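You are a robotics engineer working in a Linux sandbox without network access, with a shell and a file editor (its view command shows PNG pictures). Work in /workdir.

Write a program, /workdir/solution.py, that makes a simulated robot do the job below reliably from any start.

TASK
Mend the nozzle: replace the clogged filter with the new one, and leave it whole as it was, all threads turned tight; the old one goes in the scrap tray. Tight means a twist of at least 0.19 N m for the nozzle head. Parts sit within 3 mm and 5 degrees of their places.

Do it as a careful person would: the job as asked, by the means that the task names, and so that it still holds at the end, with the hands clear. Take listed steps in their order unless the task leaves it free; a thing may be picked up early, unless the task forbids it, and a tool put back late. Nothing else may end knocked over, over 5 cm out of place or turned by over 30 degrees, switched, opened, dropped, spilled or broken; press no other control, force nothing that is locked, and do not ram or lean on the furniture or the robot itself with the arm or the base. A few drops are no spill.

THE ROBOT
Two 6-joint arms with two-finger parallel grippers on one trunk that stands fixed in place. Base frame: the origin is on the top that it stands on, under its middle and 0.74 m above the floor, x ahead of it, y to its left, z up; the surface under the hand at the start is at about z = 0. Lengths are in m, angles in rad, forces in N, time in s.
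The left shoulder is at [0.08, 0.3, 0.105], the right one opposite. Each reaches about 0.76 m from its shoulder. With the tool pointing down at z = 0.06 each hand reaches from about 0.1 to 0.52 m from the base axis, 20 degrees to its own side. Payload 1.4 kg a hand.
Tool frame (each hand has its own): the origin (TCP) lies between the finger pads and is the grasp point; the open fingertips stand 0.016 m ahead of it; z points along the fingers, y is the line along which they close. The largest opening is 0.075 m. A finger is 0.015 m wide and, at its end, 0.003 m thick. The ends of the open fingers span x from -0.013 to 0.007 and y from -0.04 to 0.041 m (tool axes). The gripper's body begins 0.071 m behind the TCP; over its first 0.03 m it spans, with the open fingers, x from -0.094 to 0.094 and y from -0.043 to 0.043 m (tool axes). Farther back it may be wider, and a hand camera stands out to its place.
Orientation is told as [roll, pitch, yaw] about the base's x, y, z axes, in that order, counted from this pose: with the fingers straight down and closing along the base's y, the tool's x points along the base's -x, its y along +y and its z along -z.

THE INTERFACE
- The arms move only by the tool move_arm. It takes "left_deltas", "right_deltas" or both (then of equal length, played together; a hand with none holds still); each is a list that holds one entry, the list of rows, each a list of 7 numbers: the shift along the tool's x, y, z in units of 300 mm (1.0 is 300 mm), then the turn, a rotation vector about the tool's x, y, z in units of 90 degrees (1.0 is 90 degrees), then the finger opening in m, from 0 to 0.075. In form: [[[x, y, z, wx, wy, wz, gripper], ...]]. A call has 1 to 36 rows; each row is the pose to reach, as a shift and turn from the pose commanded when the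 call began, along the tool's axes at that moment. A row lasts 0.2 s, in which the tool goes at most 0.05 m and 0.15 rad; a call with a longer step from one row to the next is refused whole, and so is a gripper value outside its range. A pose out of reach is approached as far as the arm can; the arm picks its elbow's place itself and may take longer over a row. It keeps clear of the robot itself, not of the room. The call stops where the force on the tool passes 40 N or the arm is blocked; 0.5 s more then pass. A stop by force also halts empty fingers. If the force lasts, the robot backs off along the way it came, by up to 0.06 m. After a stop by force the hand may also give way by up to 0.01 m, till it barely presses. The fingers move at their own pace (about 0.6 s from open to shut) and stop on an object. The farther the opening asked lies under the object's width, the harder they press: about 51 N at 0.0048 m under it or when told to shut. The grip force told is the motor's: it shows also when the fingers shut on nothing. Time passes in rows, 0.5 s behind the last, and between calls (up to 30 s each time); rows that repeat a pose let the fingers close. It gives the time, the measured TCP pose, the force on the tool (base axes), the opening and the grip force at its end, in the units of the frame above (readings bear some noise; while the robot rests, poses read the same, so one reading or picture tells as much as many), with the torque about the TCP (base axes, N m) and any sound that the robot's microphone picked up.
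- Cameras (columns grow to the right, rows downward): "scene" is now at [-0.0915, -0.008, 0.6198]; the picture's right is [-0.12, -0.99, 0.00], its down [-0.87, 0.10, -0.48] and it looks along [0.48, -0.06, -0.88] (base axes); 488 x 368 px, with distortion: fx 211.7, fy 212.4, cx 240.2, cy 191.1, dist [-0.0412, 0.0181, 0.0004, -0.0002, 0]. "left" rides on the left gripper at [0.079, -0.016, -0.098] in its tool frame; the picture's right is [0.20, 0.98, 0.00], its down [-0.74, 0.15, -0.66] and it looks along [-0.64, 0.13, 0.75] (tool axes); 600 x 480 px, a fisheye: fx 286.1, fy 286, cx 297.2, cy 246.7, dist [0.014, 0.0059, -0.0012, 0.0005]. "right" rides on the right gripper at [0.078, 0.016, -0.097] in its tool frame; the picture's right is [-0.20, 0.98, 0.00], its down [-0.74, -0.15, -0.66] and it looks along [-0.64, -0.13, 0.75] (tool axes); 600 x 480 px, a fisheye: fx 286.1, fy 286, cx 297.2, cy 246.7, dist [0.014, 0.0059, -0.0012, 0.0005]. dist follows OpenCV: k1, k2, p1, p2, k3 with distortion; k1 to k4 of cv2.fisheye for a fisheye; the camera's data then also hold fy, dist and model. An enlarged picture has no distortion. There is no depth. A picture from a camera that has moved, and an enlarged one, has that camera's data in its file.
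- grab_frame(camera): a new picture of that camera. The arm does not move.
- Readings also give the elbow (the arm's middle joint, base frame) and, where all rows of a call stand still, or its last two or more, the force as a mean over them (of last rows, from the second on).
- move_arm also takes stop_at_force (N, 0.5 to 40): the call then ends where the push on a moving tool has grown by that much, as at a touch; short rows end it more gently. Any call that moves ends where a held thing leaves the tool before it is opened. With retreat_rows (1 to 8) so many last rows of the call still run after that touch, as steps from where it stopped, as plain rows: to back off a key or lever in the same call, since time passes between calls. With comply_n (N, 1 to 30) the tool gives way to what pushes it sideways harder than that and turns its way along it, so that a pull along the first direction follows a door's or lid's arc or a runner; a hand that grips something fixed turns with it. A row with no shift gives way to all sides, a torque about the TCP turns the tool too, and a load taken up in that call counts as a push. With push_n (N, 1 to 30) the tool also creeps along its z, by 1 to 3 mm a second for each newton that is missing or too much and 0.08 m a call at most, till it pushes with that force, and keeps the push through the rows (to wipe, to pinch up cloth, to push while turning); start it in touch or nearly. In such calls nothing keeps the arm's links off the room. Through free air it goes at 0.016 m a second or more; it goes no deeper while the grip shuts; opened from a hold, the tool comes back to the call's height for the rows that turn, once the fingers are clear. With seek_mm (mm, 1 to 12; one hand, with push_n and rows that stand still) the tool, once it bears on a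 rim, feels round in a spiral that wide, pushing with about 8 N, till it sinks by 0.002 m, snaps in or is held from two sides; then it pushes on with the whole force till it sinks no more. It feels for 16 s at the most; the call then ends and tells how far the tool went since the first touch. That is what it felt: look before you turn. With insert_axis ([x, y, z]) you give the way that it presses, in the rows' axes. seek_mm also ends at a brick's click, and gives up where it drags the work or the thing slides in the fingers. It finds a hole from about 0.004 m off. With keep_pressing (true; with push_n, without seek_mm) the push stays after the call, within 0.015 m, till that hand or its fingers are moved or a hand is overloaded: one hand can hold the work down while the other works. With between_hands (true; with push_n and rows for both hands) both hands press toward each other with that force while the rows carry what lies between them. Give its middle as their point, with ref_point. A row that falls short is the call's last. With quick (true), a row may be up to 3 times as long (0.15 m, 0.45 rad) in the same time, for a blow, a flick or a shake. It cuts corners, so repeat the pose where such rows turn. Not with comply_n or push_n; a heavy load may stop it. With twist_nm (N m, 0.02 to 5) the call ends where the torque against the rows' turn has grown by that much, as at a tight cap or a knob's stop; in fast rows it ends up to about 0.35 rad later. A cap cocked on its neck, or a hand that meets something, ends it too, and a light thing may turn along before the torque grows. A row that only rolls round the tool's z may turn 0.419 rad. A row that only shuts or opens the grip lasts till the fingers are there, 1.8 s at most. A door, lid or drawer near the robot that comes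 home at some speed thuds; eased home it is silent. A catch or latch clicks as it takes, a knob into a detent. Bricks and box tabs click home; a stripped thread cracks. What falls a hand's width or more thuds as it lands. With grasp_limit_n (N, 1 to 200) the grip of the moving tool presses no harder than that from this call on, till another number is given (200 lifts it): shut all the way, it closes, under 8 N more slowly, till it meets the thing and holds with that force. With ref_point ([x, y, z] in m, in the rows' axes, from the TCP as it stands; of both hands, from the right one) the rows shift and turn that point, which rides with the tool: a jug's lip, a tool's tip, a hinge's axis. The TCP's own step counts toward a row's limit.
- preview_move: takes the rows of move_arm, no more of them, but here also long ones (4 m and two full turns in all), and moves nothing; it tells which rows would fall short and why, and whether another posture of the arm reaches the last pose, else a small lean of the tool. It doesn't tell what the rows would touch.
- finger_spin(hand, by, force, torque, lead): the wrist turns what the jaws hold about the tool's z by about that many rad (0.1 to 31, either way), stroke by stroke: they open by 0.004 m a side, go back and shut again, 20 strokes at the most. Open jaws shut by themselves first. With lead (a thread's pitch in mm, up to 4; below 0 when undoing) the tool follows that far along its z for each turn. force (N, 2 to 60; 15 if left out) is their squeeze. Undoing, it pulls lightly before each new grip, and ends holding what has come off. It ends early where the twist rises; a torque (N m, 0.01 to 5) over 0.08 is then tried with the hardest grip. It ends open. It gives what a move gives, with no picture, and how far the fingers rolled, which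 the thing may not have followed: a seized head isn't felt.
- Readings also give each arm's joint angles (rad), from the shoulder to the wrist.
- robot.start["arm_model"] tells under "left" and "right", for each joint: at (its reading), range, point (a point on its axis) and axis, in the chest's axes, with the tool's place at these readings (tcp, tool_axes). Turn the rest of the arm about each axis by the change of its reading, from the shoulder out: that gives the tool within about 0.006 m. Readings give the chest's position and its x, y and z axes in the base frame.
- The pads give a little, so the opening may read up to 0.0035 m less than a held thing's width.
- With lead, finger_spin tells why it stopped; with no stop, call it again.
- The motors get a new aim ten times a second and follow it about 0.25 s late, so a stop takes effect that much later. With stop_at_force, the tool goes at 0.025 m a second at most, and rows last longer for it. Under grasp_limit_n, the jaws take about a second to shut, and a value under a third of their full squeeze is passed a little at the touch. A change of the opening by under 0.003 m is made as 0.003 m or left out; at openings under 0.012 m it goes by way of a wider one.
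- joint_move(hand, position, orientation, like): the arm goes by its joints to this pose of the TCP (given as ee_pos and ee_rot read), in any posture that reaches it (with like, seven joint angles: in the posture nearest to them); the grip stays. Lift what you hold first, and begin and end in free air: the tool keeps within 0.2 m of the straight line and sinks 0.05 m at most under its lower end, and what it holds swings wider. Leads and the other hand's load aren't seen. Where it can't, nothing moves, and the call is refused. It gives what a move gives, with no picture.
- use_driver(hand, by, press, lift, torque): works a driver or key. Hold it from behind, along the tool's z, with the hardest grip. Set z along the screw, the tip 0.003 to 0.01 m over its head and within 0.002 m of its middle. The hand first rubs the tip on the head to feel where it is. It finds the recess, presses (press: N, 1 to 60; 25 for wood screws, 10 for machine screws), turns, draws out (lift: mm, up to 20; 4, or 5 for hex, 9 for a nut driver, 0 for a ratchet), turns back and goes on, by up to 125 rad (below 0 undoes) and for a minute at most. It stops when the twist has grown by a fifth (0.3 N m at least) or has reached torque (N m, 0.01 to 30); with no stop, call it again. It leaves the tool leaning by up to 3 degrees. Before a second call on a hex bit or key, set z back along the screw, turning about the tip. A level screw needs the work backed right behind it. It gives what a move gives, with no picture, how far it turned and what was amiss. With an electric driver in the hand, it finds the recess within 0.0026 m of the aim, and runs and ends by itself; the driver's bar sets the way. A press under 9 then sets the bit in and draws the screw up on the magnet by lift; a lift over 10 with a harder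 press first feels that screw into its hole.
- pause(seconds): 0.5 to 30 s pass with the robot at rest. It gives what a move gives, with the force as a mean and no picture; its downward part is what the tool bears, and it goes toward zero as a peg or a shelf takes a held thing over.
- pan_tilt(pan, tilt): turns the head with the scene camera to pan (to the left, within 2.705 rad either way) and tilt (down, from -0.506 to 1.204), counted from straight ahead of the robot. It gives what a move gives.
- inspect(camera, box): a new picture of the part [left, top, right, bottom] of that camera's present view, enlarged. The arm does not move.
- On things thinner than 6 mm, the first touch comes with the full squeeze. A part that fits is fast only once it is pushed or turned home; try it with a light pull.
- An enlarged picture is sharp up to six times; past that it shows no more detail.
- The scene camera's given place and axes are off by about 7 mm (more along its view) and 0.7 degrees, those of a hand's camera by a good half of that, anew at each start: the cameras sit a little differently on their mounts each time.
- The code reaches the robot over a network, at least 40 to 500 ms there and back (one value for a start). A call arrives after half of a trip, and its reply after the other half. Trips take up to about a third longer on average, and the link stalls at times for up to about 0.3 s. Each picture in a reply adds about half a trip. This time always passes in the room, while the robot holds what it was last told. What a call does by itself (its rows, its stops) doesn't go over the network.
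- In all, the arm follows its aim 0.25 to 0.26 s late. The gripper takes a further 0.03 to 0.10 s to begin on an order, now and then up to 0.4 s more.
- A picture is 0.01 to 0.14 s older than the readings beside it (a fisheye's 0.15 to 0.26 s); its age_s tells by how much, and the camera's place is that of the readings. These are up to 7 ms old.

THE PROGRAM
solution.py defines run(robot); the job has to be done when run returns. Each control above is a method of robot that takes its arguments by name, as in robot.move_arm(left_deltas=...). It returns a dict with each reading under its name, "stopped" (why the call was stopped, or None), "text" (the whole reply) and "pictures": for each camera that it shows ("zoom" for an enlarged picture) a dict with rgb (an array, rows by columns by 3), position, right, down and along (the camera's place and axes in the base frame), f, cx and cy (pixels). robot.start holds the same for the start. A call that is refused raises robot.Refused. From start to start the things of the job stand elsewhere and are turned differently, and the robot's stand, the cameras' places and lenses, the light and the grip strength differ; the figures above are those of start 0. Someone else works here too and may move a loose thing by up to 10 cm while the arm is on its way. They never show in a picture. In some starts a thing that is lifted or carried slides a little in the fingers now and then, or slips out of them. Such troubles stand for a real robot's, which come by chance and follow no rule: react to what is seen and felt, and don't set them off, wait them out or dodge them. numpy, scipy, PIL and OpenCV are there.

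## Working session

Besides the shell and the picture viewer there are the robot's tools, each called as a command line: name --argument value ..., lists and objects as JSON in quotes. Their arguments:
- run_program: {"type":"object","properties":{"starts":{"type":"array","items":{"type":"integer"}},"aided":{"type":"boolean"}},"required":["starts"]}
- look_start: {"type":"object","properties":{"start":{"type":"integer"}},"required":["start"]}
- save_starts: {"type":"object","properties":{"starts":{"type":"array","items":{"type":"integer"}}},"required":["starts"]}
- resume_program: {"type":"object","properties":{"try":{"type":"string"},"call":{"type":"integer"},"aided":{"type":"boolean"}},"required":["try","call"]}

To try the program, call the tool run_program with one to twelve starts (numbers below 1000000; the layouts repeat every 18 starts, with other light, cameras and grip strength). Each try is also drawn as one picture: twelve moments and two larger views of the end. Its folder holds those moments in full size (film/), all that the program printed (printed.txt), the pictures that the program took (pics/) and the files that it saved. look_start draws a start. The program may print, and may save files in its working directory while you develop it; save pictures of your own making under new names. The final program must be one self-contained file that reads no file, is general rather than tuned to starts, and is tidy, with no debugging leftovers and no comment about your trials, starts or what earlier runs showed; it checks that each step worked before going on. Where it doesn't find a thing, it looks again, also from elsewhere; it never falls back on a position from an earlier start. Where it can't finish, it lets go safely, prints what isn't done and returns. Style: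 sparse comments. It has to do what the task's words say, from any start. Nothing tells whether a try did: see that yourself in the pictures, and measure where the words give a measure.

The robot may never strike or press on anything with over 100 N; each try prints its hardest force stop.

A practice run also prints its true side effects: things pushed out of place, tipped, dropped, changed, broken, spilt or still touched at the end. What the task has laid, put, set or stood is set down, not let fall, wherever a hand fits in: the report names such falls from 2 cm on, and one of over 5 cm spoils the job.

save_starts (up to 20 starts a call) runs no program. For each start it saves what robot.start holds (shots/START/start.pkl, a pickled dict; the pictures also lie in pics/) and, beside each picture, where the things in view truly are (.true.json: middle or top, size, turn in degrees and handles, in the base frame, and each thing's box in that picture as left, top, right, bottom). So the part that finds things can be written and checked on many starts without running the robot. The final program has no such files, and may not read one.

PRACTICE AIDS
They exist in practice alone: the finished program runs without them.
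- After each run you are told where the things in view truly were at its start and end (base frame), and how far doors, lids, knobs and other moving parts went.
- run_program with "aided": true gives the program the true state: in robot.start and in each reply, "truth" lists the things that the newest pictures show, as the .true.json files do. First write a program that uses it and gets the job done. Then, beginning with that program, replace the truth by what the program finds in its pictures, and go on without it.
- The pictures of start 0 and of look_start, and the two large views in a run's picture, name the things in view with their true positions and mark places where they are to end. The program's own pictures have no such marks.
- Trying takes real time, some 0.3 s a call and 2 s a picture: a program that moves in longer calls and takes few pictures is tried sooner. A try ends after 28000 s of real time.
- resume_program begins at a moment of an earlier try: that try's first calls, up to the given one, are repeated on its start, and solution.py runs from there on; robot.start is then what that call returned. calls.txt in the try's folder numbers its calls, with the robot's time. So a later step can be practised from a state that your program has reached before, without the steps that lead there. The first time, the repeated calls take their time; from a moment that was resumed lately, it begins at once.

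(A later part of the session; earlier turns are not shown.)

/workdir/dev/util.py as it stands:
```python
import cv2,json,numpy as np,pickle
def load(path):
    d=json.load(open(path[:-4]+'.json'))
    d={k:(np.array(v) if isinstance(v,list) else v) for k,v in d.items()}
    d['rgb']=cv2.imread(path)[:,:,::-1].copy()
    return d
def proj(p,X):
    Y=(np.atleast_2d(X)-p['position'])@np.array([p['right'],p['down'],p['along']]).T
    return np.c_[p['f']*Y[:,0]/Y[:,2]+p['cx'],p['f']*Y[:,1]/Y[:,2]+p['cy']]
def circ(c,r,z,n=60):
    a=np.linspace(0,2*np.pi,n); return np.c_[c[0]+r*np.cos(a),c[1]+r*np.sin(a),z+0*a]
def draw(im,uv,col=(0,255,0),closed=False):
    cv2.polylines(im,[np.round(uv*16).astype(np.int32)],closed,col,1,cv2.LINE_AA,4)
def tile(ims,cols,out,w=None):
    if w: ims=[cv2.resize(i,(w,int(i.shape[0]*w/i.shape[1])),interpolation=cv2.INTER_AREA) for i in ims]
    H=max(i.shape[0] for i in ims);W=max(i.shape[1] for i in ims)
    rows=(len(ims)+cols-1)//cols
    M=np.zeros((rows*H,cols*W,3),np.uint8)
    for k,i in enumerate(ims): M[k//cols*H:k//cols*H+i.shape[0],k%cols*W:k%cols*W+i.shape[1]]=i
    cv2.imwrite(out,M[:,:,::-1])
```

```bash
cd /workdir; cat src/c_vision.py src/d_arm.py
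```

```text
class View:
    """A picture without distortion, with the camera's pose, in which the outlines of models are found."""

    def __init__(self, picture, camera=None, masks=()):
        self.rgb = picture['rgb']
        self.size = np.array(self.rgb.shape[1::-1])
        self.camera = camera_pose(picture) if camera is None else camera
        self.f, self.centre = picture['f'], np.array([picture['cx'], picture['cy']])
        self.masks = list(masks)
        self.image = cv2.GaussianBlur(self.rgb.astype(np.float32), (0, 0), .9)

    def pixels(self, points):
        local = (points - self.camera[:3, 3]) @ self.camera[:3, :3]
        return self.f * local[..., :2] / np.maximum(local[..., 2:], 1e-3) + self.centre

    def inside(self, uv, border=4):
        return ((uv > border) & (uv < self.size - 1 - border)).all(-1)

    def paint(self, canvas, points, value):
        corners = np.clip(self.pixels(points), -3000, 3000) * 16
        cv2.fillConvexPoly(canvas, cv2.convexHull(corners.round().astype(np.int32)), value, shift=4)

    def cover(self, solids):
        """The pixels that these solids take up."""
        canvas = np.zeros(self.rgb.shape[:2], np.uint8)
        for corners in solids:
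            self.paint(canvas, corners, 1)
        return canvas > 0

    def outline(self, model, T, step=4.):
        """Visible outline points of a model, their normals in the picture and the change of colour there."""
        model = model(apply(inv(T), self.camera[:3, 3]))
        order = np.zeros(self.rgb.shape[:2], np.uint8)
        found = []
        for k, (corners, _) in enumerate(model, 1):
            uv = self.pixels(apply(T, corners))
            i = cv2.convexHull(uv.astype(np.float32), returnPoints=False)[:, 0]
            i = np.r_[i, i[0]]
            sides = np.diff(uv[i], axis=0)
            lengths = norm(sides, axis=1)
            run = np.r_[0, np.cumsum(lengths)]
            at = np.arange(step / 2, min(run[-1], 6000), step)
            j = np.searchsorted(run, at) - 1
            part = ((at - run[j]) / lengths[j])[:, None]
            points = corners[i[j]] * (1 - part) + corners[i[j + 1]] * part
            found.append(np.c_[points, sides[j, ::-1] * [1, -1] / lengths[j, None], np.full(len(j), k)])
            self.paint(order, apply(T, corners), k)
        for corners in self.masks:
            self.paint(order, corners, len(model) + 1)
        found = np.vstack(found)
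        uv = self.pixels(apply(T, found[:, :3]))
        found, uv = found[self.inside(uv)], uv[self.inside(uv)]
        points, normals, solid = found[:, :3], found[:, 3:5], found[:, 5].astype(int)
        inner, outer = (order[tuple((uv + side * normals).round().astype(int).T[::-1])] for side in (-2, 2))
        colours = [None] + [colour for _, colour in model] + [None]
        drawn = np.array([colour is not None for colour in colours])
        colours = np.array([PLAIN if colour is None else colour for colour in colours])
        seen = drawn[solid] & (inner <= solid) & (outer < solid)
        change = colours[outer] - colours[solid]
        change /= np.maximum(norm(change, axis=1, keepdims=True), 1e-6)
        return points[seen], normals[seen], change[seen]

    def edges(self, uv, normals, change, reach):
        """Distance along each normal to the likeliest edge, and that edge's strength."""
        t = np.arange(-reach - 1, reach + 1.1, .5)
        profile = 0
        for side in (-1.5, 0, 1.5):
            line = (uv + side * normals[:, ::-1] * [1, -1])[:, None] + t[:, None] * normals[:, None]
            profile += cv2.remap(self.image, line.astype(np.float32), None, cv2.INTER_LINEAR,
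                                 borderMode=cv2.BORDER_REPLICATE) / 3
        slope = (profile[:, 2:] - profile[:, :-2]) / (profile.mean((1, 2), keepdims=True) + 15)
        g = np.where(change.any(1)[:, None], 1.4 * (slope * change[:, None]).sum(2), norm(slope, axis=2) / 1.7)
        peak = (g[:, 1:-1] >= g[:, :-2]) & (g[:, 1:-1] > g[:, 2:])
        worth = np.sqrt(np.maximum(g[:, 1:-1], 0)) * np.exp(-(t[2:-2] / reach) ** 2) * peak
        i, j = np.arange(len(uv)), worth.argmax(1) + 1
        a, b, c = g[i, j - 1], g[i, j], g[i, j + 1]
        fine = np.clip(.25 * (a - c) / np.minimum(a - 2 * b + c, -1e-9), -.5, .5)
        return t[j + 1] + fine, np.where(worth.max(1) > 0, b, 0)

    def fit(self, model, T, shift, turn, reach):
        """Pose that lays the outline on the picture's edges, and the share of the outline that agrees.

        shift and turn tell how far the given pose may be off along its own axes, reach how far in pixels."""
        start, x = T, np.zeros(6)
        firmness = np.r_[np.broadcast_to(shift, 3), np.broadcast_to(turn, 3)] ** -2.
        for reach in [r for r in (18, 13, 9, 6, 4, 3, 2, 2) if r <= reach]:
            points, normals, change = self.outline(model, T)
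            if len(points) < 15:
                return T, 0.
            uv = self.pixels(apply(T, points))
            offset, strength = self.edges(uv, normals, change, reach)
            goal = (uv * normals).sum(1) + offset

            def miss(x):
                return (self.pixels(apply(start @ pose(x[:3], x[3:]), points)) * normals).sum(1) - goal

            for softness in (2, 3, 4, 4):
                r = miss(x)
                J = np.array([(miss(x + 1e-5 * e) - r) / 1e-5 for e in np.eye(6)]).T
                w = np.clip(strength / .03, 0, 1) ** 2 / (1 + (r / max(reach / softness, .8)) ** 2) ** 2 / 4
                x = x - np.linalg.solve(J.T @ (J * w[:, None]) + np.diag(firmness), J.T @ (w * r) + firmness * x)
            T = start @ pose(x[:3], x[3:])
        return T, float(np.sum((abs(miss(x)) < 1.2) & (strength > .012)) / max(len(points), 30))

    def slopes(self, blur):
        image = cv2.GaussianBlur(self.image, (0, 0), blur)
        level = cv2.GaussianBlur(image.mean(2), (0, 0), 3 * blur)[..., None] + 15
        return [cv2.Sobel(image, cv2.CV_32F, i, 1 - i) / 8 * blur / level for i in (1, 0)]

    def match(self, model, T, shifts, slopes):
        """For each shift of the model, how much of its outline runs along edges."""
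        points, normals, change = self.outline(model, T, 5.)
        if len(points) < 12:
            return np.zeros(len(shifts))
        uv = self.pixels(apply(T, points) + shifts[:, None]).astype(np.float32)
        gx, gy = (cv2.remap(slope, uv, None, cv2.INTER_LINEAR) for slope in slopes)
        nx, ny = normals.T[:, :, None].astype(np.float32)
        across, along = gx * nx + gy * ny, gx * ny - gy * nx
        g = np.where(change.any(1), 1.4 * (across * change).sum(2), (norm(across, axis=2) - norm(along, axis=2)) / 1.7)
        return (g / (abs(g) + .02)).sum(1) / max(len(points), 25)

    def locate(self, model, guesses, span, shift, turn, blur=4., tries=4, axes=np.eye(3)):
        """Slide the model from each guess in the plane of two axes, and fit the likeliest; best first."""
        scale = norm(guesses[0][:3, 3] - self.camera[:3, 3]) / self.f
        shifts, slopes = grid(span, max(blur * scale, span / 25)) @ axes.T, self.slopes(blur)
        scores = np.array([self.match(model, T, shifts, slopes) for T in guesses])
        starts = [moved(guesses[i], shifts[scores[i].argmax()]) for i in np.argsort(-scores.max(1))[:tries]]
        fits = [self.fit(model, T, shift, turn, reach * blur) for T in starts for reach in (1.5, 4.5)]
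        return sorted(fits, key=lambda fit: -fit[1])


def camera_pose(picture):
    axes = np.c_[picture['right'], picture['down'], picture['along']]
    return pose(picture['position'], rotvec(axes))


class Trouble(Exception):
    """A step went wrong."""


JOINTS = [0, 1, 3, 4, 5, 6]
FRICTION = np.array([.005, .012, .009, .0095, .0105, .009])  # how far each joint trails its command
PAD = np.array([-.001, 0, .008])  # where a held part's axis runs between the pads
WIDE = .075


def grasp_pose(point, yaw, lean=0.):
    """Tool pose with the pads at this point, the fingers leaning toward the heading yaw."""
    return pose(point, yaw * UP) @ pose(turn=(0, np.pi - lean, 0)) @ pose(-PAD)


class Arm:
    """One arm. Poses are true ones: its readings, corrected by what its camera has shown."""

    def __init__(self, robot, side):
        self.robot, self.side, self.reading = robot, side, robot.start
        model, chest = robot.start['arm_model'][side], np.array(robot.start['chest position'])
        axes, points, self.zero, self.limits = (np.array(model[key])[JOINTS] for key in ('axis', 'point', 'at', 'range'))
        self.axes, self.points = axes / norm(axes, axis=1, keepdims=True), points + chest
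        self.screws = np.array([np.r_[np.c_[np.cross(np.eye(3), axis), np.cross(point, axis)], np.zeros((1, 4))]
                                for axis, point in zip(self.axes, self.points)])
        self.home = pose(model['tcp'] + chest, rotvec(np.transpose(model['tool_axes'])))
        self.base = self.points[0] * [1, 1, 0]
        self.offsets, self.sag = np.zeros(6), np.zeros(6)
        self.aim = self.command = self.joints
        self.opening = WIDE
        self.lens = robot.start['pictures'][side]
        self.mount = inv(self.tool) @ camera_pose(self.lens)
        self.calibrated = False
        self.load = self.held = self.gripped = None

    @property
    def joints(self):
        return np.array(self.reading[self.side + '_joint angles'])[JOINTS]

    @property
    def width(self):
        return self.reading[self.side + '_grip_width']

    @property
    def twist(self):
        return self.reading[self.side + '_wrist_torque'][2]

    @property
    def tool(self):
        return self.forward(self.joints)

    @property
    def target(self):
        return self.forward(self.aim)

    def chain(self, q):
        """Tool pose and Jacobian by the arm's own model."""
        angles = (q - self.zero)[:, None, None]
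        links = np.eye(4) + np.sin(angles) * self.screws + (1 - np.cos(angles)) * self.screws @ self.screws
        for i in range(1, 6):
            links[i] = links[i - 1] @ links[i]
        T = links[5] @ self.home
        axes, points = (np.einsum('nij,nj->ni', links[:, :3, :3], vectors) for vectors in (self.axes, self.points))
        return T, np.hstack([np.cross(axes, T[:3, 3] - points - links[:, :3, 3]), axes]).T

    def forward(self, q):
        return self.chain(q + self.offsets)[0]

    def bearing(self, point):
        return heading(point - self.base)

    def solve(self, T, margin=.07):
        """Joint angles that reach a pose with room to spare, or None."""
        bearing, sign = self.bearing(T[:3, 3]), self.axes[0, 2]
        q = np.array([sign * bearing, .3, 1.5, 1., 1.57, -sign * wrap(heading(T[:3, 1]) - np.pi / 2 - bearing)])
        for _ in range(20):
            F, J = self.chain(q + self.offsets)
            miss = gap(F, T)
            if abs(miss).max() < 5e-5:
                free = (q > self.limits[:, 0] + margin).all() and (q < self.limits[:, 1] - margin).all()
                return q if free and q[2] > 7 * margin else None
            step = np.linalg.solve(J.T @ J + 1e-5 * np.eye(6), J.T @ miss)
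            q = q + step * min(1, .5 / abs(step).max())
        return None

    def reach(self, T):
        q = self.solve(T, .02)
        if q is None:
            raise Trouble(f'a pose is out of reach of the {self.side} arm')
        return q

    def lifted(self, T, rise):
        """The pose so much higher, leant outward and drawn in as far as the reach demands."""
        outward = toward(self.bearing(T[:3, 3]))
        for inward in np.arange(0, .3, .03):
            for lean in np.arange(0, .45, .05):
                S = moved(T, rise * UP - inward * outward, lean * np.cross(outward, UP))
                if self.solve(S) is not None:
                    return S
        return moved(T, rise * UP)

    def sweep(self, corners):
        """Joint angles, row by row, of a move by the joints."""
        path = []
        for start, goal in zip(corners, corners[1:]):
            count = max(norm(gap(self.forward(start), self.forward(goal))[:3]) / .025, abs(goal - start).max() / .135, 1)
            while True:
                leg = np.linspace(start, goal, int(np.ceil(count)) + 1)
                poses = [self.chain(q)[0] for q in leg]
                if all(norm(d[:3]) < .04 and norm(d[3:]) < .145 for d in map(gap, poses, poses[1:])):
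                    break
                count *= 1.2
            path += list(leg[1:])
        return path

    def send(self, commands, **options):
        """Command these joint angles in turn; True if a stop that was asked for ended it."""
        path = self.sweep([self.command] + commands)
        for i in range(0, len(path), 34):
            part = path[i:i + 34]
            back = inv(self.chain(self.command)[0])
            steps = [back @ self.chain(q)[0] for q in part + part[-1:] * 2]
            rows = [np.r_[D[:3, 3] / .3, rotvec(D[:3, :3]) * 2 / np.pi, self.opening].tolist() for D in steps]
            self.reading = self.robot.move_arm(**{self.side + '_deltas': [rows]}, **options)
            self.command, stopped = part[-1], self.reading['stopped']
            if stopped:
                self.aim, self.command = self.joints, self.joints + self.sag
            if self.load and self.width < self.gripped - .003:
                self.gripped = self.width
                raise Trouble(f'the {self.load.name} slipped in the fingers')
            if stopped and 'twist_nm' not in options:
                raise Trouble(f'the {self.side} arm was stopped: {stopped}')
            if stopped:
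                return True
        return False

    def follow(self, corners, **options):
        """Move through these joint angles, leading each joint by its friction."""
        ways = np.diff([self.joints] + corners, axis=0)
        ways[0] *= abs(ways[0]) > .0015
        self.aim = corners[-1]
        return self.send(list(corners + self.sag + FRICTION * np.clip(ways / 3e-4, -1, 1)), **options)

    def straight(self, T, step=.012):
        start, goal = self.target, self.reach(T)
        way = gap(start, T)
        count = int(max(norm(way[:3]) / step, norm(way[3:]) / .1)) + 1
        corners = [self.solve(moved(start, *np.split(way * i / count, 2)), 0) for i in range(1, count)]
        self.follow([q for q in corners if q is not None] + [goal])

    def settle(self, T, within=.001):
        """Go to a pose through free air, and learn the joints' sag till the readings agree."""
        if abs(gap(self.target, T)).max() > 2e-4:
            self.straight(T)
        for _ in range(7):
            miss = gap(self.tool, T)
            if norm(miss[:2]) < within and abs(miss[2]) < 1.5 * within and norm(miss[3:]) < 12 * within:
                return
            short = self.aim - self.joints
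            self.sag = np.clip(self.sag + np.sign(short) * np.maximum(abs(short) - .002, abs(short) / 2), -.08, .08)
            self.follow([self.aim])

    def lower(self, T):
        """Go down to a pose and on till the load bears; tells how far above the pose that was."""
        for height in np.arange(self.tool[2, 3] - T[2, 3], -.018, -.004)[1:]:
            self.straight(moved(T, height * UP))
            if self.tool[2, 3] - self.target[2, 3] > .005:
                break
        return self.tool[2, 3] - T[2, 3]

    def shut(self, force):
        self.opening = 0.
        self.send([self.command], grasp_limit_n=force)
        self.gripped = self.width

    def open(self, opening):
        """Let up any push, then set the fingers."""
        if not self.opening:
            self.load = None
            self.follow([self.joints])
        if self.opening != min(opening, WIDE):
            self.opening = min(opening, WIDE)
            self.send([self.command])

    def bulk(self, opening=None):
        """Points on the hand in the tool frame: at this opening, or as it is with its load."""
        finger = FINGER_POINTS + (0, (opening or self.width) / 2, 0)
        load = [apply(self.held, self.load.points)] if self.load and not opening else []
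        return np.vstack([finger, finger * (1, -1, 1), WRIST_POINTS] + load)

    def look(self, point, radius):
        """An enlarged picture from the hand's camera of the ball round this point."""
        tool, lens = self.tool, self.lens
        local = apply(inv(tool @ self.mount), point)
        middle = lens['f'] * np.arctan2(norm(local[:2]), local[2]) * local[:2] / norm(local[:2])
        half = np.clip(lens['f'] * radius / norm(local), 50, 200)
        middle = np.clip(middle + [lens['cx'], lens['cy']], half, np.array(lens['rgb'].shape[1::-1]) - half)
        reply = self.robot.inspect(camera=self.side, box=np.r_[middle - half, middle + half].astype(int).tolist())
        hidden = [apply(tool, finger) for finger in jaws(self.width + .0005, FINGER)]
        if self.load:
            hidden += self.load.solids(tool @ self.held)
        return View(reply['pictures']['zoom'], tool @ self.mount, hidden)
```

```bash
cd /workdir; cat src/e_bench.py src/f_finder.py
```

```text
class Thing:
    """Something of the job. Its place is the pose of its foot, or None while that is not known."""

    def __init__(self, name, model, radius, height, attitudes):
        self.name, self.model, self.radius, self.height, self.attitudes = name, model, radius, height, attitudes
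        self.points = shell(solids_of(model), .004)
        self.sway = (.03, .03, .2)
        self.place = None

    def middle(self, T=None):
        return apply(self.place if T is None else T, self.height / 2 * UP)

    def solids(self, T=None):
        return [apply(self.place if T is None else T, corners) for corners in solids_of(self.model)]


class Part(Thing):
    """A round part, with the heights at which it sits in the nozzle and is gripped, and the leans that suit it."""

    def __init__(self, name, model, radius, height, seat, grip, leans, play=0.):
        self.seat, self.grip, self.leans, self.play = seat, grip, leans, play
        self.lying = pose(radius * UP, (0, np.pi / 2, 0)) @ pose(-height / 2 * UP)
        attitudes = [pose()] + [pose(turn=yaw * UP) @ self.lying for yaw in np.radians(np.arange(0, 360, 15))]
        super().__init__(name, model, radius, height, attitudes)
        self.sway = (.06, .06, 1e-4)


def room(obstacles, points):
    return min(obstacles.query(points, distance_upper_bound=.03)[0].min(), .03)


class Bench:
    """What is known of the things, and how the hands move among them and look at them."""

    def __init__(self, robot):
        self.robot = robot
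        self.arms = self.left, self.right = Arm(robot, 'left'), Arm(robot, 'right')
        self.band = Part('heater band', band_model, .0245, .0443, .062, .026, (.3, .15, .45, .6))
        self.head = Part('nozzle head', head_model, .02, .0654, .074, .02, (0, .15, .3, .45, .6), play=.006)
        self.old, self.new = (Part(name, filter_model, .01, .05, .054, .042, (.15, .3, .45, .6, .75, 0))
                              for name in ('clogged filter', 'new filter'))
        yaws = [pose(turn=yaw * UP) for yaw in np.radians(np.arange(-90, 90, 10))]
        self.fixture = Thing('nozzle', nozzle_model(3), .08, .14, yaws)
        self.tray = Thing('scrap tray', tray_model, .078, .03, yaws[:9])
        self.fixture.points = shell(solids_of(nozzle_model(0)), .004)
        self.tray.points = self.tray.points[abs(self.tray.points[:, :2]).max(1) > .051]
        self.band.points = shell(solids_of(terminal_model), .004)
        self.things = [self.fixture, self.tray, self.band, self.head, self.old, self.new]
        self.stack = [self.old, self.head, self.band]
        self.clutter = np.zeros((0, 3))

    @property
    def nozzle(self):
        return self.fixture.place

    def set_nozzle(self, T):
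        for part in self.stack:
            part.place = T @ (pose(part.seat * UP) if part.place is None else inv(self.nozzle) @ part.place)
        self.fixture.place = T

    def top(self):
        return max([MOUTH] + [part.seat + part.height for part in self.stack])

    def over_nozzle(self, point):
        return norm((point - self.nozzle[:3, 3])[:2]) < .03

    def forget(self, thing):
        self.stack = [part for part in self.stack if part is not thing]
        thing.place = None

    def note(self, thing, T):
        """Take down a thing's place; a part that sits true in the nozzle is counted to its stack."""
        self.forget(thing)
        thing.place, local = T, inv(self.nozzle) @ T
        offset = apply(local, thing.height * UP) - thing.height * UP
        if norm(offset[:2]) < .003 and tilt(local) < .1 and -.004 < offset[2] - thing.seat < .003 + thing.play:
            thing.place = self.nozzle @ pose(offset[2] * UP, heading(local[:3, 0]) * UP)
            self.stack = sorted(self.stack + [thing], key=lambda part: part.seat + part.height * (part is not self.band) + (part is self.band))

    def standing(self):
        """The things whose places are known and that are in neither hand."""
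        return [thing for thing in self.things if thing.place is not None and thing not in (self.left.load, self.right.load)]

    def obstacles(self, arm, apart=None):
        other = self.right if arm is self.left else self.left
        things = [apply(thing.place, thing.points) for thing in self.standing() if thing is not apart]
        return KDTree(np.vstack([self.clutter, MAST_POINTS, apply(other.tool, other.bulk())] + things))

    def travel(self, arm, goal):
        """Go to a pose by the lowest way that keeps clear of everything."""
        ends, end = (arm.target, goal), arm.reach(goal)
        points, obstacles = arm.bulk(), self.obstacles(arm)
        lows = [apply(T, points)[:, 2].min() for T in ends]
        spares = [room(obstacles, apply(T, points)) - .005 for T in ends]

        def clear(q):
            T = arm.forward(q)
            wanted = min(spare + max(norm(gap(T, E)[:3]) - .08, 0) / 2 for spare, E in zip(spares, ends))
            return room(obstacles, apply(T, points)) > min(wanted, .02) and apply(T, points)[:, 2].min() > min(lows) - .012

        near = norm(gap(*ends)[:2]) < .03
        for level in (0, .085, .11, .14, .17, .2)[0 if near else 1:]:
            vias = [arm.solve(arm.lifted(T, level - low)) for T, low in zip(ends, lows) if low < level]
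            corners = [q for q in vias if q is not None for _ in range(2)] + [end]
            if all(map(clear, arm.sweep([arm.aim] + corners))):
                arm.follow(corners)
                return
        raise Trouble(f'there is no free way for the {arm.side} arm')

    def rest(self, arm):
        """Draw the hand back to its own side, out of the head camera's view of the work."""
        bearing = .8 * np.sign(arm.base[1])
        goal = grasp_pose(arm.base + .2 * toward(bearing) + .16 * UP, bearing, .1)
        if norm(gap(arm.target, goal)[:3]) > .02:
            self.travel(arm, goal)

    def bring_in(self, arm):
        """Make way for this arm, and get it ready for work."""
        self.rest(self.right if arm is self.left else self.left)
        if not arm.calibrated:
            self.calibrate_mount(arm)

    def overlook(self, arm, point, turn=0.):
        """Take the hand's camera high over a point, turned so far from the arm's own direction."""
        self.travel(arm, arm.lifted(grasp_pose((*point[:2], .17), arm.bearing(point) + turn), .01))

    def calibrate_mount(self, arm):
        """Find how the camera sits on the hand, by the fingertips."""
        shifts = np.vstack([grid(.011, .0015) + z * UP for z in np.arange(-.0105, .011, .0015)])
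        for opening in (.04, .03, .052):
            arm.open(opening)
            view = arm.look(apply(arm.tool, PAD), .05)
            view.camera, view.masks = arm.mount, []
            model = fingertip_model(arm.width)
            T = pose(shifts[view.match(model, pose(), shifts, view.slopes(2.5)).argmax()])
            T, quality = view.fit(model, T, .006, .002, 6)
            if quality > .5:
                arm.mount, arm.calibrated = inv(T) @ arm.mount, True
                arm.open(WIDE)
                return
        raise Trouble(f'the {arm.side} camera does not show its fingertips')

    def calibrate_joints(self, arm):
        """Find the errors of the joints' readings by views of the nozzle from several sides."""
        start, sights = levelled(self.nozzle), []
        for turn in (0, 1.4, -1.4, .7, -.7):
            if len(sights) < 3:
                self.overlook(arm, start[:3, 3], turn)
                seen = self.nozzle_from(arm, .035, .02, .06)
                if seen is not None:
                    sights.append((arm.joints, inv(arm.tool) @ seen @ pose(.05 * UP)))
        if len(sights) < 2:
            self.fixture.place = None
            raise Trouble(f'the {arm.side} camera does not show the nozzle')

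        def misses(x):
            nozzle = moved(start, (*x[9:11], .05), x[11] * UP)
            seen = [gap(nozzle, arm.chain(q + x[:6])[0] @ pose(turn=x[6:9]) @ T) for q, T in sights]
            return np.r_[np.ravel(seen / np.repeat([.0007, .007], 3)), x / np.repeat([.03, .006, .012, .03], [6, 3, 2, 1])]

        x = least_squares(misses, np.zeros(12), loss='soft_l1', x_scale=.01, jac='3-point').x
        arm.offsets, arm.mount = x[:6], pose(turn=x[6:9]) @ arm.mount
        self.set_nozzle(moved(start, (*x[9:11], 0), x[11] * UP))

    def nozzle_from(self, arm, span, shift, turn):
        view = arm.look(self.nozzle[:3, 3] + .05 * UP, .105)
        T, quality = view.locate(nozzle_model(len(self.stack)), [levelled(self.nozzle)], span, shift, turn)[0]
        return T if quality > .45 else None

    def see_nozzle(self, arm):
        T = self.nozzle_from(arm, .01, .005, .012)
        if T is not None:
            self.set_nozzle(T)

    def see(self, arm, thing, guesses, span):
        """Look for a thing round these guesses, and note its place if it shows."""
        masks = []
        if self.over_nozzle(thing.middle(guesses[0])):
            before = self.nozzle
            self.see_nozzle(arm)
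            guesses = [self.nozzle @ inv(before) @ T for T in guesses]
            masks = [apply(self.nozzle, BORE)] * (thing.model is filter_model)
        view = arm.look(thing.middle(guesses[0]), np.hypot(thing.radius, thing.height / 2) + .012 + span)
        view.masks += masks
        T, quality = view.locate(thing.model, guesses, span, .008, thing.sway)[0]
        if thing.model is filter_model and not masks:
            shade = view.image.mean(2)
            quality *= (np.median(shade[view.cover(thing.solids(T))]) < .55 * np.median(shade)) == (thing is self.old)
        if quality > (.4 if thing is self.tray else .58):
            self.note(thing, T)
            return True
        return False

    def confirm(self, arm, thing, span):
        if not self.see(arm, thing, [thing.place], span):
            self.forget(thing)
            raise Trouble(f'the {thing.name} is not where it was')

    def see_load(self, arm):
        """Note how the load sits in the fingers now, if it shows; it may have slid and swung between the pads."""
        part, tool, held = arm.load, arm.tool, arm.held

        def model(eye):
            return [(apply(held, corners), colour) for corners, colour in part.model(apply(inv(held), eye))]

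        view = arm.look(part.middle(tool @ held), .055)
        view.masks = []
        freedom = (.004, .002, .004), (.03, .08, .03)
        T, quality = view.fit(model, tool, *freedom, 9)
        if quality < .78:
            guesses = [tool @ swung(PAD, (0, angle, 0)) for angle in np.arange(-6, 7) * .12]
            slid = view.locate(model, guesses, .02, *freedom, axes=tool[:3, [0, 2, 1]])[0]
            T, quality = slid if slid[1] > quality + .03 else (T, quality)
        if quality > .5:
            arm.held = inv(tool) @ T @ held
        return quality > .5

    def see_terminal(self, arm):
        """Note which way the band's terminal points, by a look from the side; True if it shows."""
        band = self.band
        for turn in (-1.7, 1.7, -.6, .6):
            self.overlook(arm, band.middle(), turn)
            self.confirm(arm, band, .015)
            view = arm.look(band.middle(), .045)
            T = view.fit(band_model, band.place, .002, (.02, .02, 1e-4), 9)[0]
            guesses = [spun(T, angle) for angle in np.arange(-52, 53) * .06]
            T, quality = view.locate(terminal_model, guesses, 0, 1e-4, (1e-3, 1e-3, .1), blur=3.)[0]
            if quality > .4:
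                band.place = spun(band.place, heading((inv(band.place) @ T)[:3, 0]))
                return True
        return False


CELL = .001
TABLE = np.array([.62, .48, 0]) - CELL * np.mgrid[:660, :960, :1][:, :, :, 0].transpose(1, 2, 0)


def grown(mask, cells):
    return cv2.dilate(mask.astype(np.uint8), np.ones((2 * cells + 1,) * 2)) > 0


class Plan(View):
    """Pictures from one spot, laid out on the table as if they were taken straight down."""

    def __init__(self, views, bare, drift=0.):
        total, weight = 0, 1e-6
        for view in views:
            uv = view.pixels(TABLE).astype(np.float32)
            share = np.clip(np.minimum(uv, view.size - 1 - uv).min(2, keepdims=True), 0, 40)
            total, weight = total + share * cv2.remap(view.rgb, uv, None, cv2.INTER_CUBIC), weight + share
        eye = views[0].camera[:3, 3]
        cy, cx = (TABLE[0, 0] - eye)[:2] / CELL
        super().__init__(dict(rgb=total / weight, f=eye[2] / CELL, cx=cx, cy=cy, position=eye + drift,
                              right=(0, -1, 0), down=(-1, 0, 0), along=(0, 0, -1)), masks=views[0].masks)
        self.spots = TABLE + drift
        self.shown = (weight[..., 0] > .5) & ~grown(self.cover(self.masks), 10)
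        colour = cv2.GaussianBlur(self.image, (0, 0), 1.2) + 1
        self.colour = colour / np.median(colour[bare & self.shown], axis=0)
        self.taken = norm(self.colour / self.colour.mean(2, keepdims=True) - 1, axis=2) > .06
        self.focus = self.shown

    def slopes(self, blur):
        return [slope * self.focus[..., None] for slope in super().slopes(blur)]


class Finder(Bench):
    """Finds the things, and free places, on the table."""

    def __init__(self, robot):
        super().__init__(robot)
        self.bare = (abs(TABLE[..., :2] - (.2, 0)) < (.14, .24)).all(2)
        self.drift = np.zeros(3)
        self.first = self.plan = None

    def survey(self):
        """The table as the head camera shows it, with the arms drawn back."""
        for arm in self.arms:
            self.rest(arm)
        if self.first is None:
            self.robot.pan_tilt(pan=0., tilt=1.05)
        whole, views = View(self.robot.grab_frame(camera='scene')['pictures']['scene']), []
        for xs in ((-.03, .17), (.14, .37), (.34, .62)):
            for y in (-.36, -.12, .12, .36):
                uv = np.clip(whole.pixels(box(xs, (y - .13, y + .13), (0,))), 0, whole.size)
                reply = self.robot.inspect(camera='scene', box=np.r_[uv.min(0), uv.max(0)].astype(int).tolist())
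                views.append(View(reply['pictures']['zoom']))
        self.plan = Plan(views, self.bare, self.drift)
        self.first = self.first or self.plan
        self.bare = ~self.plan.taken
        return self.plan

    def plans(self):
        """Views of the table: from the head, then from the hands, which see behind things, then from the head again."""
        yield self.survey()
        self.chart()
        for arm, bearings in ((self.left, (-.7, -.15, -1.25, .4)), (self.right, (.9, .2))):
            for bearing in bearings if not arm.load else ():
                self.bring_in(arm)
                arm.open(WIDE)
                self.overlook(arm, arm.base + .34 * toward(bearing))
                yield Plan([arm.look(apply(arm.tool, (0, 0, .1)), 1.)], self.bare)
        yield self.survey()

    def unexplained(self, plan):
        """What the plan shows besides the table and the known things, and the large patches of that."""
        taken = plan.taken & ~grown(plan.cover([solid for thing in self.standing() for solid in thing.solids()]), 8)
        return taken, grown(~grown(~taken, 35), 45) & taken

    def chart(self):
        """Take what is unexplained for low clutter, and what is large and far off for a board that leans back."""
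        taken, large = (mask[::5, ::5] for mask in self.unexplained(self.plan))
        spots = self.plan.spots[::5, ::5]
        board = large & (spots[..., 0] > .3)
        top = .02 + 1.5 * 5 * CELL * np.cumsum(board[::-1], axis=0)[::-1] * board
        self.clutter = (spots + top[..., None] * UP)[taken]

    def candidates(self, plan, thing):
        """Likely places of a thing, best first, by its outline round whatever is unexplained or has changed."""
        strange, large = self.unexplained(plan)
        small = isinstance(thing, Part)
        if small:
            column = plan.cover([apply(self.nozzle, hull([(.033, .04), (.033, .14)]))])
            changed = norm(plan.colour - self.first.colour, axis=2) > .3 if plan is self.plan else False
            strange = (strange | changed & plan.taken & ~column) & ~large
        for base in (self.left.base, self.right.base):
            strange &= norm(plan.spots - base, axis=2) > .11
        strange = grown(~grown(~(strange & plan.shown), 1), 1)
        plan.focus = plan.shown & (grown(strange, 5) | ~plan.taken)
        near, eye, guesses = grown(strange, 50)[30::60, 30::60], plan.camera[:3, 3], []
        for spot in plan.spots[30::60, 30::60][near]:
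            for T in thing.attitudes:
                guesses.append(moved(T, spot + (eye - spot) * (1, 1, 0) * thing.middle(T)[2] / eye[2]))
        if not guesses:
            return []
        ranked = []
        for T, quality in plan.locate(thing.model, guesses, .032, .004, np.minimum(thing.sway, .03), *((2., 40) if small else (4., 6))):
            body = plan.cover(thing.solids(T))
            within, beside = strange[body].mean(), strange[grown(body, 8) & ~grown(body, 2)].mean()
            if quality > .45 and within > .08:
                ranked.append((quality + min(within, .3) - 2 * beside - .5 * norm(thing.middle(T) - (.28, .05, 0)), T))
        found = []
        for _, T in sorted(ranked, key=lambda item: -item[0]):
            if all(norm(thing.middle(T) - thing.middle(S)) > .03 for S in found):
                found.append(T)
        plan.ranked = ranked
        return found[:3]

    def find_at_nozzle(self, part):
        """Look for a part that has fallen on the nozzle, square or cocked."""
        if part.model is filter_model and self.stack or self.left.load:
            return False
        self.bring_in(self.left)
        self.overlook(self.left, self.nozzle[:3, 3])
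        turns = [np.zeros(3)] + [lean * toward(yaw) for lean in (.2, .4, .65) for yaw in np.arange(8) * np.pi / 4]
        guesses = [self.nozzle @ pose((part.seat + rise) * UP) @ swung(part.height / 2 * UP, turn)
                   for rise in (0, .012, .025, .04) for turn in turns]
        return self.see(self.left, part, guesses, .015)

    def look_closer(self, part, T, eye):
        """Check a likely place with a hand's camera; the part may lie higher, on something, or aslant."""
        middle = part.middle(T)
        arm = self.left if norm(middle - self.left.base) < .56 else self.right
        self.bring_in(arm)
        guesses = [moved(swung(middle, turn) @ T, (eye - middle) * rise / eye[2])
                   for rise in (0, .012, .03) for turn in np.vstack([np.zeros(3), .25 * np.eye(3), -.25 * np.eye(3)])]
        for turn in (0, 1.3 * np.sign(wrap(arm.bearing(self.nozzle[:3, 3]) - arm.bearing(middle)))):
            self.overlook(arm, middle, turn)
            if self.see(arm, part, guesses, .025):
                return True
            if norm(middle - self.nozzle[:3, 3]) > .13:
                break
        return False

    def find(self, thing, lost=True):
        if not isinstance(thing, Part):
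            thing.place = next((T for plan in self.plans() for T in self.candidates(plan, thing)), None)
        elif not (lost and self.find_at_nozzle(thing)):
            any(self.look_closer(thing, T, plan.camera[:3, 3]) for plan in self.plans() for T in self.candidates(plan, thing))
        if thing.place is None:
            raise Trouble(f'the {thing.name} is nowhere to be seen')
        self.chart()

    def free_places(self, part, arms, upright=True):
        """Groups of poses in which a part can be set down in reach of these arms, the best place first."""
        spots = self.plan.spots[20:-20:10, 20:-20:10].reshape(-1, 3)
        others = [apply(thing.place, thing.points) for thing in self.standing() if thing is not part]
        free = KDTree(np.vstack([self.clutter] + others)[:, :2]).query(spots[:, :2])[0] - part.radius
        cost = norm(spots - self.nozzle[:3, 3] - (-.05, .1, 0), axis=1) + 6 * np.maximum(.06 - free, 0) + 9 * (free < .015)
        for arm in arms:
            cost += 4 * np.maximum(abs(norm(spots - arm.base, axis=1) - .28) - .08, 0)
        groups = []
        for _ in range(5):
            spot = spots[cost.argmin()]
            cost[norm(spots - spot, axis=1) < .05] = np.inf
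            across = self.left.bearing(spot) + np.array([-1, 1]) * np.pi / 2
            groups.append([pose(spot, yaw * UP) for yaw in AROUND] if upright else
                          [pose(spot, yaw * UP) @ part.lying for yaw in across])
        return groups
```

```bash
cd /workdir; cat old/g_job1.py; cat dev/tail.py; cat dev/lib.py dev/pics.py dev/show.py
```

```text
AROUND = np.arange(-15, 16) * .2
STROKE = 1.75  # half the wrist's turn in one stroke
TRAVEL = .006  # how far the thread draws the head down


class Job(Finder):

    def hold(self, arm, thing, goal=None):
        """The thing's pose in the tool frame for a grasp that suits its place, and the goal if given."""
        turns = AROUND if thing is not self.band else np.r_[np.arange(-2, 3) * .2, np.pi + np.arange(-2, 3) * .2]
        for lean in thing.leans:
            held = inv(grasp_pose(thing.grip * UP, 0, lean))
            turn = self.stance(arm, thing, held, thing.place, turns)
            if turn is not None and (goal is None or self.stance(arm, thing, held, goal, AROUND) is not None):
                return spun(held, -turn)

    def approach(self, arm, thing, goal=None):
        """Bring the open fingers round a thing, wherever it is now; gives its pose in the tool frame."""
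        for _ in range(6):
            held = self.hold(arm, thing, goal)
            if held is None:
                raise Trouble(f'the {thing.name} is out of reach')
            arm.open(2 * thing.radius + .035)
            expected = thing.place
            top = max(other.height + other.seat - thing.seat for other in self.stack) if thing in self.stack else thing.height
            over = arm.lifted(thing.place @ inv(held), top - thing.grip + .03)
            self.travel(arm, over)
            if not self.see(arm, thing):
                self.find(thing)
            elif norm(gap(expected, thing.place)[:2]) < .015:
                arm.straight(moved(thing.place @ inv(held), .005 * UP))
                if self.see(arm, thing, .012):
                    arm.settle(thing.place @ inv(held), .0012)
                    return held
                arm.straight(over)
        raise Trouble(f'the hand does not get to the {thing.name}')

    def grip(self, arm, thing, force=25):
        arm.shut(force)
        if abs(arm.width - 2 * thing.radius + .001) > .003:
            arm.open(WIDE)
            arm.straight(arm.lifted(arm.target, .06))
            raise Trouble(f'the fingers missed the {thing.name}')
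        arm.load, arm.held = thing, inv(arm.tool) @ thing.place

    def top(self):
        return max([.083] + [thing.seat + thing.height for thing in self.stack])

    def lift(self, arm):
        """Raise the load clear of the nozzle or the table."""
        thing, rise = arm.load, .025
        if thing in self.stack:
            self.stack.remove(thing)
            rise = self.top() + .016 - apply(arm.tool @ arm.held, np.zeros(3))[2]
        goal = arm.lifted(arm.tool, rise)
        arm.settle(goal, .003)
        if not self.see_load(arm):
            print('load not seen')

    def take(self, arm, thing, goal=None):
        self.approach(arm, thing, goal)
        self.grip(arm, thing)
        self.lift(arm)

    def release(self, arm):
        thing = arm.load
        thing.place = arm.tool @ arm.held
        top = max(thing.place[2, 3] + thing.height, self.top() if thing in self.stack else 0)
        arm.open(2 * thing.radius + .03)
        arm.straight(arm.lifted(arm.tool, top + .035 - arm.tool[2, 3]))

    def set_down(self, arm, place):
        thing = arm.load
        yaw = heading((arm.tool @ arm.held)[:3, 0]) - arm.bearing(arm.tool[:3, 3]) + arm.bearing(place[:3, 3])
        turn = self.stance(arm, thing, arm.held, place, AROUND)
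        if turn is None:
            raise Trouble(f'there is no room to set the {thing.name} down')
        place = spun(place, turn)
        self.travel(arm, arm.lifted(place @ inv(arm.held), .05))
        self.see_load(arm)
        arm.settle(moved(place @ inv(arm.held), .014 * UP), .002)
        arm.lower(place @ inv(arm.held))
        self.release(arm)
        if not self.see(arm, thing): print('not seen')

    def insert(self, arm, turns, seat):
        """Lower the load into or over what is in the nozzle, till it bears at the seat's height."""
        thing, top = arm.load, self.top()
        turn = self.stance(arm, thing, arm.held, self.nozzle @ pose(seat * UP), turns, top + .01 - seat)
        if turn is None:
            raise Trouble(f'the {thing.name} cannot be brought to the nozzle')

        def at(height):
            return self.nozzle @ pose(height * UP, turn * UP) @ inv(arm.held)

        self.travel(arm, arm.lifted(at(top), .018))
        for attempt in range(4):
            for _ in range(4):
                self.see(arm, None)
                self.see_load(arm)
                miss = gap(arm.tool @ arm.held, at(top + .005) @ arm.held)
                if norm(miss[:2]) < (.0008 if thing is self.new else .002) and abs(miss[2]) < .004:
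                    break
                arm.settle(at(top + .005), .0006 if thing is self.new else .0015)
            arm.straight(at(top - .012), .006)
            if gap(at(top - .012), arm.tool)[2] < .008:
                short = arm.lower(at(seat))
                if short < .003:
                    self.stack.append(thing)
                    return
            print('blocked')
            arm.settle(at(top + .008), .002)
        raise Trouble(f'the {thing.name} does not go home')

    def round_head(self, arm, start, end, rise=0.):
        """Joint angles that turn the hand about the nozzle's axis."""
        bearing = arm.bearing(self.nozzle[:3, 3]) - heading(self.nozzle[:3, 0])
        height = self.head.seat + TRAVEL + self.head.grip
        parts = np.linspace(0, 1, int(abs(end - start) / .125) + 2)
        return [arm.reach(self.nozzle @ grasp_pose((height + part * rise) * UP, bearing + start + part * (end - start)))
                for part in parts]

    def regrip(self, arm, angle):
        """Open the fingers round the head, turn the hand to this angle and grip it there."""
        arm.open(.058)
        now = wrap(heading(arm.target[:3, 1]) - np.pi / 2 - arm.bearing(self.nozzle[:3, 3]))
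        path = self.round_head(arm, now, angle)
        arm.follow(path)
        arm.settle(arm.target, .002)
        self.grip(arm, self.head, 200)

    def unscrew(self):
        arm, head = self.left, self.head
        self.approach(arm, head)
        for stroke in range(16):
            self.regrip(arm, -STROKE)
            arm.follow(self.round_head(arm, -STROKE, STROKE, .001))
            if stroke > 2:
                here, height = arm.target, arm.tool[2, 3]
                arm.straight(moved(here, .02 * UP))
                if arm.tool[2, 3] - height > .007:
                    head.place = self.nozzle @ pose((head.seat + TRAVEL) * UP)
                    arm.held = inv(moved(arm.tool, (height - arm.tool[2, 3]) * UP)) @ head.place
                    self.lift(arm)
                    return
                arm.straight(here)
        raise Trouble('the nozzle head does not come off')

    def tighten(self):
        """Screw the head on till the twist, less what free running takes, is well over what is asked."""
        arm, running = self.left, []
        self.set_nozzle(self.nozzle)
        for stroke in range(14):
            self.regrip(arm, STROKE)
            if not arm.follow(self.round_head(arm, STROKE, -STROKE, -.004), twist_nm=.2):
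                running.append(arm.twist)
                continue
            self.regrip(arm, STROKE)
            twists = [0.]
            for angle in STROKE - np.arange(1, 16) * .06:
                arm.follow(self.round_head(arm, angle, angle)[-1:])
                twists.append(arm.twist - np.median(running or [.1]))
                if np.mean(twists[-2:]) > .29:
                    print('tight', stroke, np.round(running, 2), np.round(twists, 2))
                    return
            print('not yet', stroke, np.round(twists, 2))
        raise Trouble('the nozzle head does not get tight')

    def mend(self):
        arm = self.left
        self.find_nozzle()
        self.calibrate(arm)
        self.take(arm, self.band)
        self.set_down(arm, self.free_place(arm, self.band))
        self.unscrew()
        self.set_down(arm, self.free_place(arm, self.head))
        spot = moved(levelled(self.tray.place, .004), -.015 * np.r_[np.cos(arm.bearing(self.tray.place[:3, 3])), np.sin(arm.bearing(self.tray.place[:3, 3])), 0])
        self.take(arm, self.old, spot)
        self.set_down(arm, spot)
        self.take(arm, self.new)
        self.insert(arm, AROUND, self.new.seat)
        self.release(arm)
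        self.take(arm, self.head)
        self.insert(arm, AROUND, self.head.seat + TRAVEL)
        self.tighten()
        self.release(arm)
        self.take(arm, self.band)
        self.insert(arm, [0.], self.band.seat)
        self.release(arm)
        self.see(arm, None)
        self.rest(arm)


def run(robot):
    try:
        Job(robot).mend()
    except Trouble as trouble:
        print('Not done:', trouble)


import pickle as _pk, time as _tm, traceback as _tb, sys as _sys
_LOG = []
def _stack():
    f = _sys._getframe(2); o = []
    while f and len(o) < 6:
        o.append(f.f_code.co_name); f = f.f_back
    return o
class _Robot:
    def __init__(s, r): s._r = r; s.start = r.start; s.Refused = r.Refused; s.n = 0
    def __getattr__(s, k):
        def call(**a):
            r = getattr(s._r, k)(**a); s.n += 1
            e = {x: y for x, y in r.items() if x not in ('pictures', 'text') and not x.startswith('chest')}
            e['sound'] = [l for l in r['text'].split('\n') if 'sound' in l]
            if e['sound']: print('   SOUND', s.n, e['sound'], _stack()[1:4])
            _LOG.append(dict(kind=k, n=s.n, args={x: y for x, y in a.items() if 'deltas' not in x}, reply=e, stack=_stack()))
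            return r
        return call
_init, _fit = View.__init__, View.fit
def _i(s, picture, *a, **k):
    _init(s, picture, *a, **k); s._pic = {x: y for x, y in picture.items() if x != 'rgb'}
    s._pic['jpg'] = cv2.imencode('.jpg', picture['rgb'], [1, 97, cv2.IMWRITE_JPEG_SAMPLING_FACTOR, cv2.IMWRITE_JPEG_SAMPLING_FACTOR_444])[1]; s._n = len(_LOG)
    if _LOG and _LOG[-1]['kind'] in ('inspect', 'grab_frame') and 'pic' not in _LOG[-1]: s._e = _LOG[-1]; s._e.update(pic=s._pic, camera=s.camera, masks=s.masks, fits=[])
def _f(s, model, T, *a, **k):
    r = _fit(s, model, T, *a, **k)
    if hasattr(s, '_e'): s._e['fits'].append(dict(solids=model(apply(inv(r[0]), s.camera[:3, 3])), guess=T, T=r[0], q=r[1], camera=s.camera, masks=s.masks, name=model.__qualname__, stack=_stack()))
    return r
View.__init__, View.fit = _i, _f
_follow = Arm.follow
def _fo(s, *a, **k):
    goal = a[0][-1]
    try: return _follow(s, *a, **k)
    finally: _LOG[-1].update(goal=s.forward(goal), tool=s.tool, held=s.held if s.load else None, load=s.load and s.load.name, side=s.side, qgoal=goal)
Arm.follow = _fo
_run = run
def run(robot):
    t = _tm.process_time(); r = _Robot(robot)
    try: _run(r)
    except Exception: print(_tb.format_exc()[-1500:])
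    print('calls', r.n, 'cpu', round(_tm.process_time() - t))
    _pk.dump(dict(log=_LOG, start=robot.start), open('log.pkl', 'wb'))
import sys,glob,pickle,json
sys.path.insert(0,'/workdir/dev')
from util import load,draw,tile
import util
from scipy.spatial.transform import Rotation
exec(''.join(open(f).read() for f in sorted(glob.glob('/workdir/src/[a-z]_*.py'))))
def bright(im): return np.clip(im*(150/max(np.median(im),1)),0,255).astype(np.uint8)
def overlay(v,model,T,im=None):
    im=bright(v.rgb) if im is None else im
    X,n,c=v.outline(model,T)
    if len(X)==0: return im
    uv=v.pixels(apply(T,X)); off,g=v.edges(uv,n,c,2)
    for p,ok in zip(uv,(abs(off)<1.2)&(g>.012)): cv2.circle(im,tuple(np.round(p*16).astype(int)),13,(0,255,0) if ok else (255,0,0),-1,cv2.LINE_AA,4)
    return im
def ba(items,P,free,reaches,prior=.003):
    """items: view, model(P), T, optional group (shared pose correction), sigma"""
    groups=sorted({it.setdefault('group',id(it)) for it in items},key=str); m=len(free); P0=dict(P)
    X0={g:np.zeros(6) for g in groups}
    for it in items: it.setdefault('T0',it['T']); X0[it['group']]=gap(np.eye(4),inv(it['T0'])@it['T'])
    for reach in reaches:
        N=m+6*len(groups); H=np.zeros((N,N)); G=np.zeros(N)
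        for it in items:
            v=it['view']; a=m+6*groups.index(it['group']); x=X0[it['group']]; T=it['T0']@pose(x[:3],x[3:])
            eye=apply(inv(T),v.camera[:3,3]); S=it['model'](P,eye); X,n,c=v.outline(lambda e:S,T)
            if len(X)<5: continue
            # derivative of each point by the dimensions: from the two corners of its side
            V=np.vstack([s[0] for s in S]); dV=np.array([(np.vstack([s[0] for s in it['model']({**P,k:P[k]+1e-4},eye)])-V)/1e-4 for k in free])
            A=[];B=[];o=0
            for s in S:
                i=cv2.convexHull(v.pixels(apply(T,s[0])).astype(np.float32),returnPoints=False)[:,0]+o; o+=len(s[0])
                if s[1] is not None: A+=list(i);B+=list(np.roll(i,-1))
            A=np.array(A);B=np.array(B); D=V[B]-V[A]; t=np.clip(((X[:,None]-V[A])*D).sum(2)/((D*D).sum(1)+1e-18),0,1)
            j=norm(V[A]+t[...,None]*D-X[:,None],axis=2).argmin(1); t=t[np.arange(len(X)),j][:,None]
            dX=dV[:,A[j]]*(1-t)+dV[:,B[j]]*t if m else []
            f=lambda T,X:(v.pixels(apply(T,X))*n).sum(1); b=f(T,X)
            off,g=v.edges(v.pixels(apply(T,X)),n,c,reach); r=-off
            w=np.clip(g/.03,0,1)**2/(1+(r/max(1,reach/2.5))**2)**2/4
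            J=np.zeros((len(X),N))
            for k in range(m): J[:,k]=(f(T,X+1e-5*dX[k])-b)/1e-5
            for k,e in enumerate(np.eye(6)*1e-5): J[:,a+k]=(f(it['T0']@pose((x+e)[:3],(x+e)[3:]),X)-b)/1e-5
            H+=J.T@(J*w[:,None]); G+=J.T@(w*r); it['q']=np.mean((abs(r)<1.2)&(g>.012))
        for g in groups:
            it=[i for i in items if i['group']==g][0]; s=np.array(it.get('sigma',[.01]*3+[.05]*3)); i=np.arange(6)+m+6*groups.index(g)
            H[i,i]+=s**-2; G[i]+=X0[g]/s**2
        i=np.arange(m); H[i,i]+=prior**-2; G[i]+=np.array([P[k]-P0[k] for k in free])/prior**2
        x=-np.linalg.solve(H,G)
        for j,k in enumerate(free): P[k]+=x[j]
        for a,g in enumerate(groups): X0[g]=X0[g]+x[m+6*a:m+6*a+6]
    for it in items: x=X0[it['group']]; it['T']=it['T0']@pose(x[:3],x[3:])
    print({k:round(float(P[k]),5) for k in free}); print([round(float(it.get('q',0)),2) for it in items])
    return X0
def undistort(p,f=572,c=(300,240),size=(600,480)):
    """pinhole picture from a raw fisheye"""
    K=np.array([[p['f'],0,p['cx']],[0,p['fy'],p['cy']],[0,0,1]]); Kn=np.array([[f,0,c[0]],[0,f,c[1]],[0,0,1.]])
    return {**p,'rgb':cv2.fisheye.undistortImage(p['rgb'],K,np.array(p['dist']),Knew=Kn,new_size=size),'f':f,'cx':c[0],'cy':c[1]}
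exec(open('/workdir/dev/lib.py').read())
def logof(r): return pickle.load(open(glob.glob(f'/workdir/runs/{r}*/log.pkl')[0],'rb'))
def viewof(e,camera=None,masks=None):
    p=dict(e['pic']); p['rgb']=cv2.imdecode(p['jpg'],1); return View(p,e['camera'] if camera is None else camera,e['masks'] if masks is None else masks)
def drawn(e):
    im=bright(viewof(e).rgb)
    for f in e['fits'][-1:]: im=overlay(viewof(e,f['camera'],f['masks']),lambda eye:f['solids'],f['T'],im)
    cv2.putText(im,f"{e['n']} "+' '.join(f"{f['q']:.2f}" for f in e['fits'][-1:]),(4,24),0,.8,(255,255,0),2); return im
if __name__=='__main__':
    ims=[]
    for a in sys.argv[3:]:
        r,ns=a.split(':'); D=logof(r); lo,hi=(int(x) for x in (ns.split('-')*2)[:2])
        ims+=[drawn(e) for e in D['log'] if lo<=e['n']<=hi and 'pic' in e]
    tile(ims,int(sys.argv[1]),'/workdir/m1.png',int(sys.argv[2])); print(len(ims))
import sys,pickle,glob,numpy as np
np.set_printoptions(precision=1,suppress=True,linewidth=220)
exec(open('/workdir/src/a_geometry.py').read())
def load(r): return pickle.load(open(glob.glob(f'/workdir/runs/{r}*/log.pkl')[0],'rb'))
if __name__=='__main__':
    D=load(sys.argv[1]); a,b=(int(x) for x in sys.argv[2:4])
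    for e in D['log']:
        if not a<=e['n']<=b: continue
        r=e['reply']; st='<'.join(x for x in e['stack'] if x not in('follow','_fo','call','mend','run'))[:44]
        if 'tool' in e:
            s=e['side']; print(e['n'],f"t{r['t']:.0f}",st,'at',e['tool'][:3,3]*1000,'err',gap(e['goal'],e['tool'])*1000,'F',np.array(r[s+'_ft_force']),'Tz',r[s+'_wrist_torque'][2],'q7',r[s+'_joint angles'][6],'w',r[s+'_grip_width'],(r['stopped'] or '')[:150])
        else:
            print(e['n'],e['kind'],st,[(f['name'][:8],round(f['q'],2),(f['T'][:3,3]*1000).round(1).tolist(),(rotvec(f['T'][:3,:3])*1000).round().tolist()) for f in e.get('fits',[])][-3:],[(t['name'][:10],t['centre'],t['yaw'],t['tilt']) for t in r.get('truth',[]) if t['name'] in sys.argv[4:] and 'centre' in t])
```

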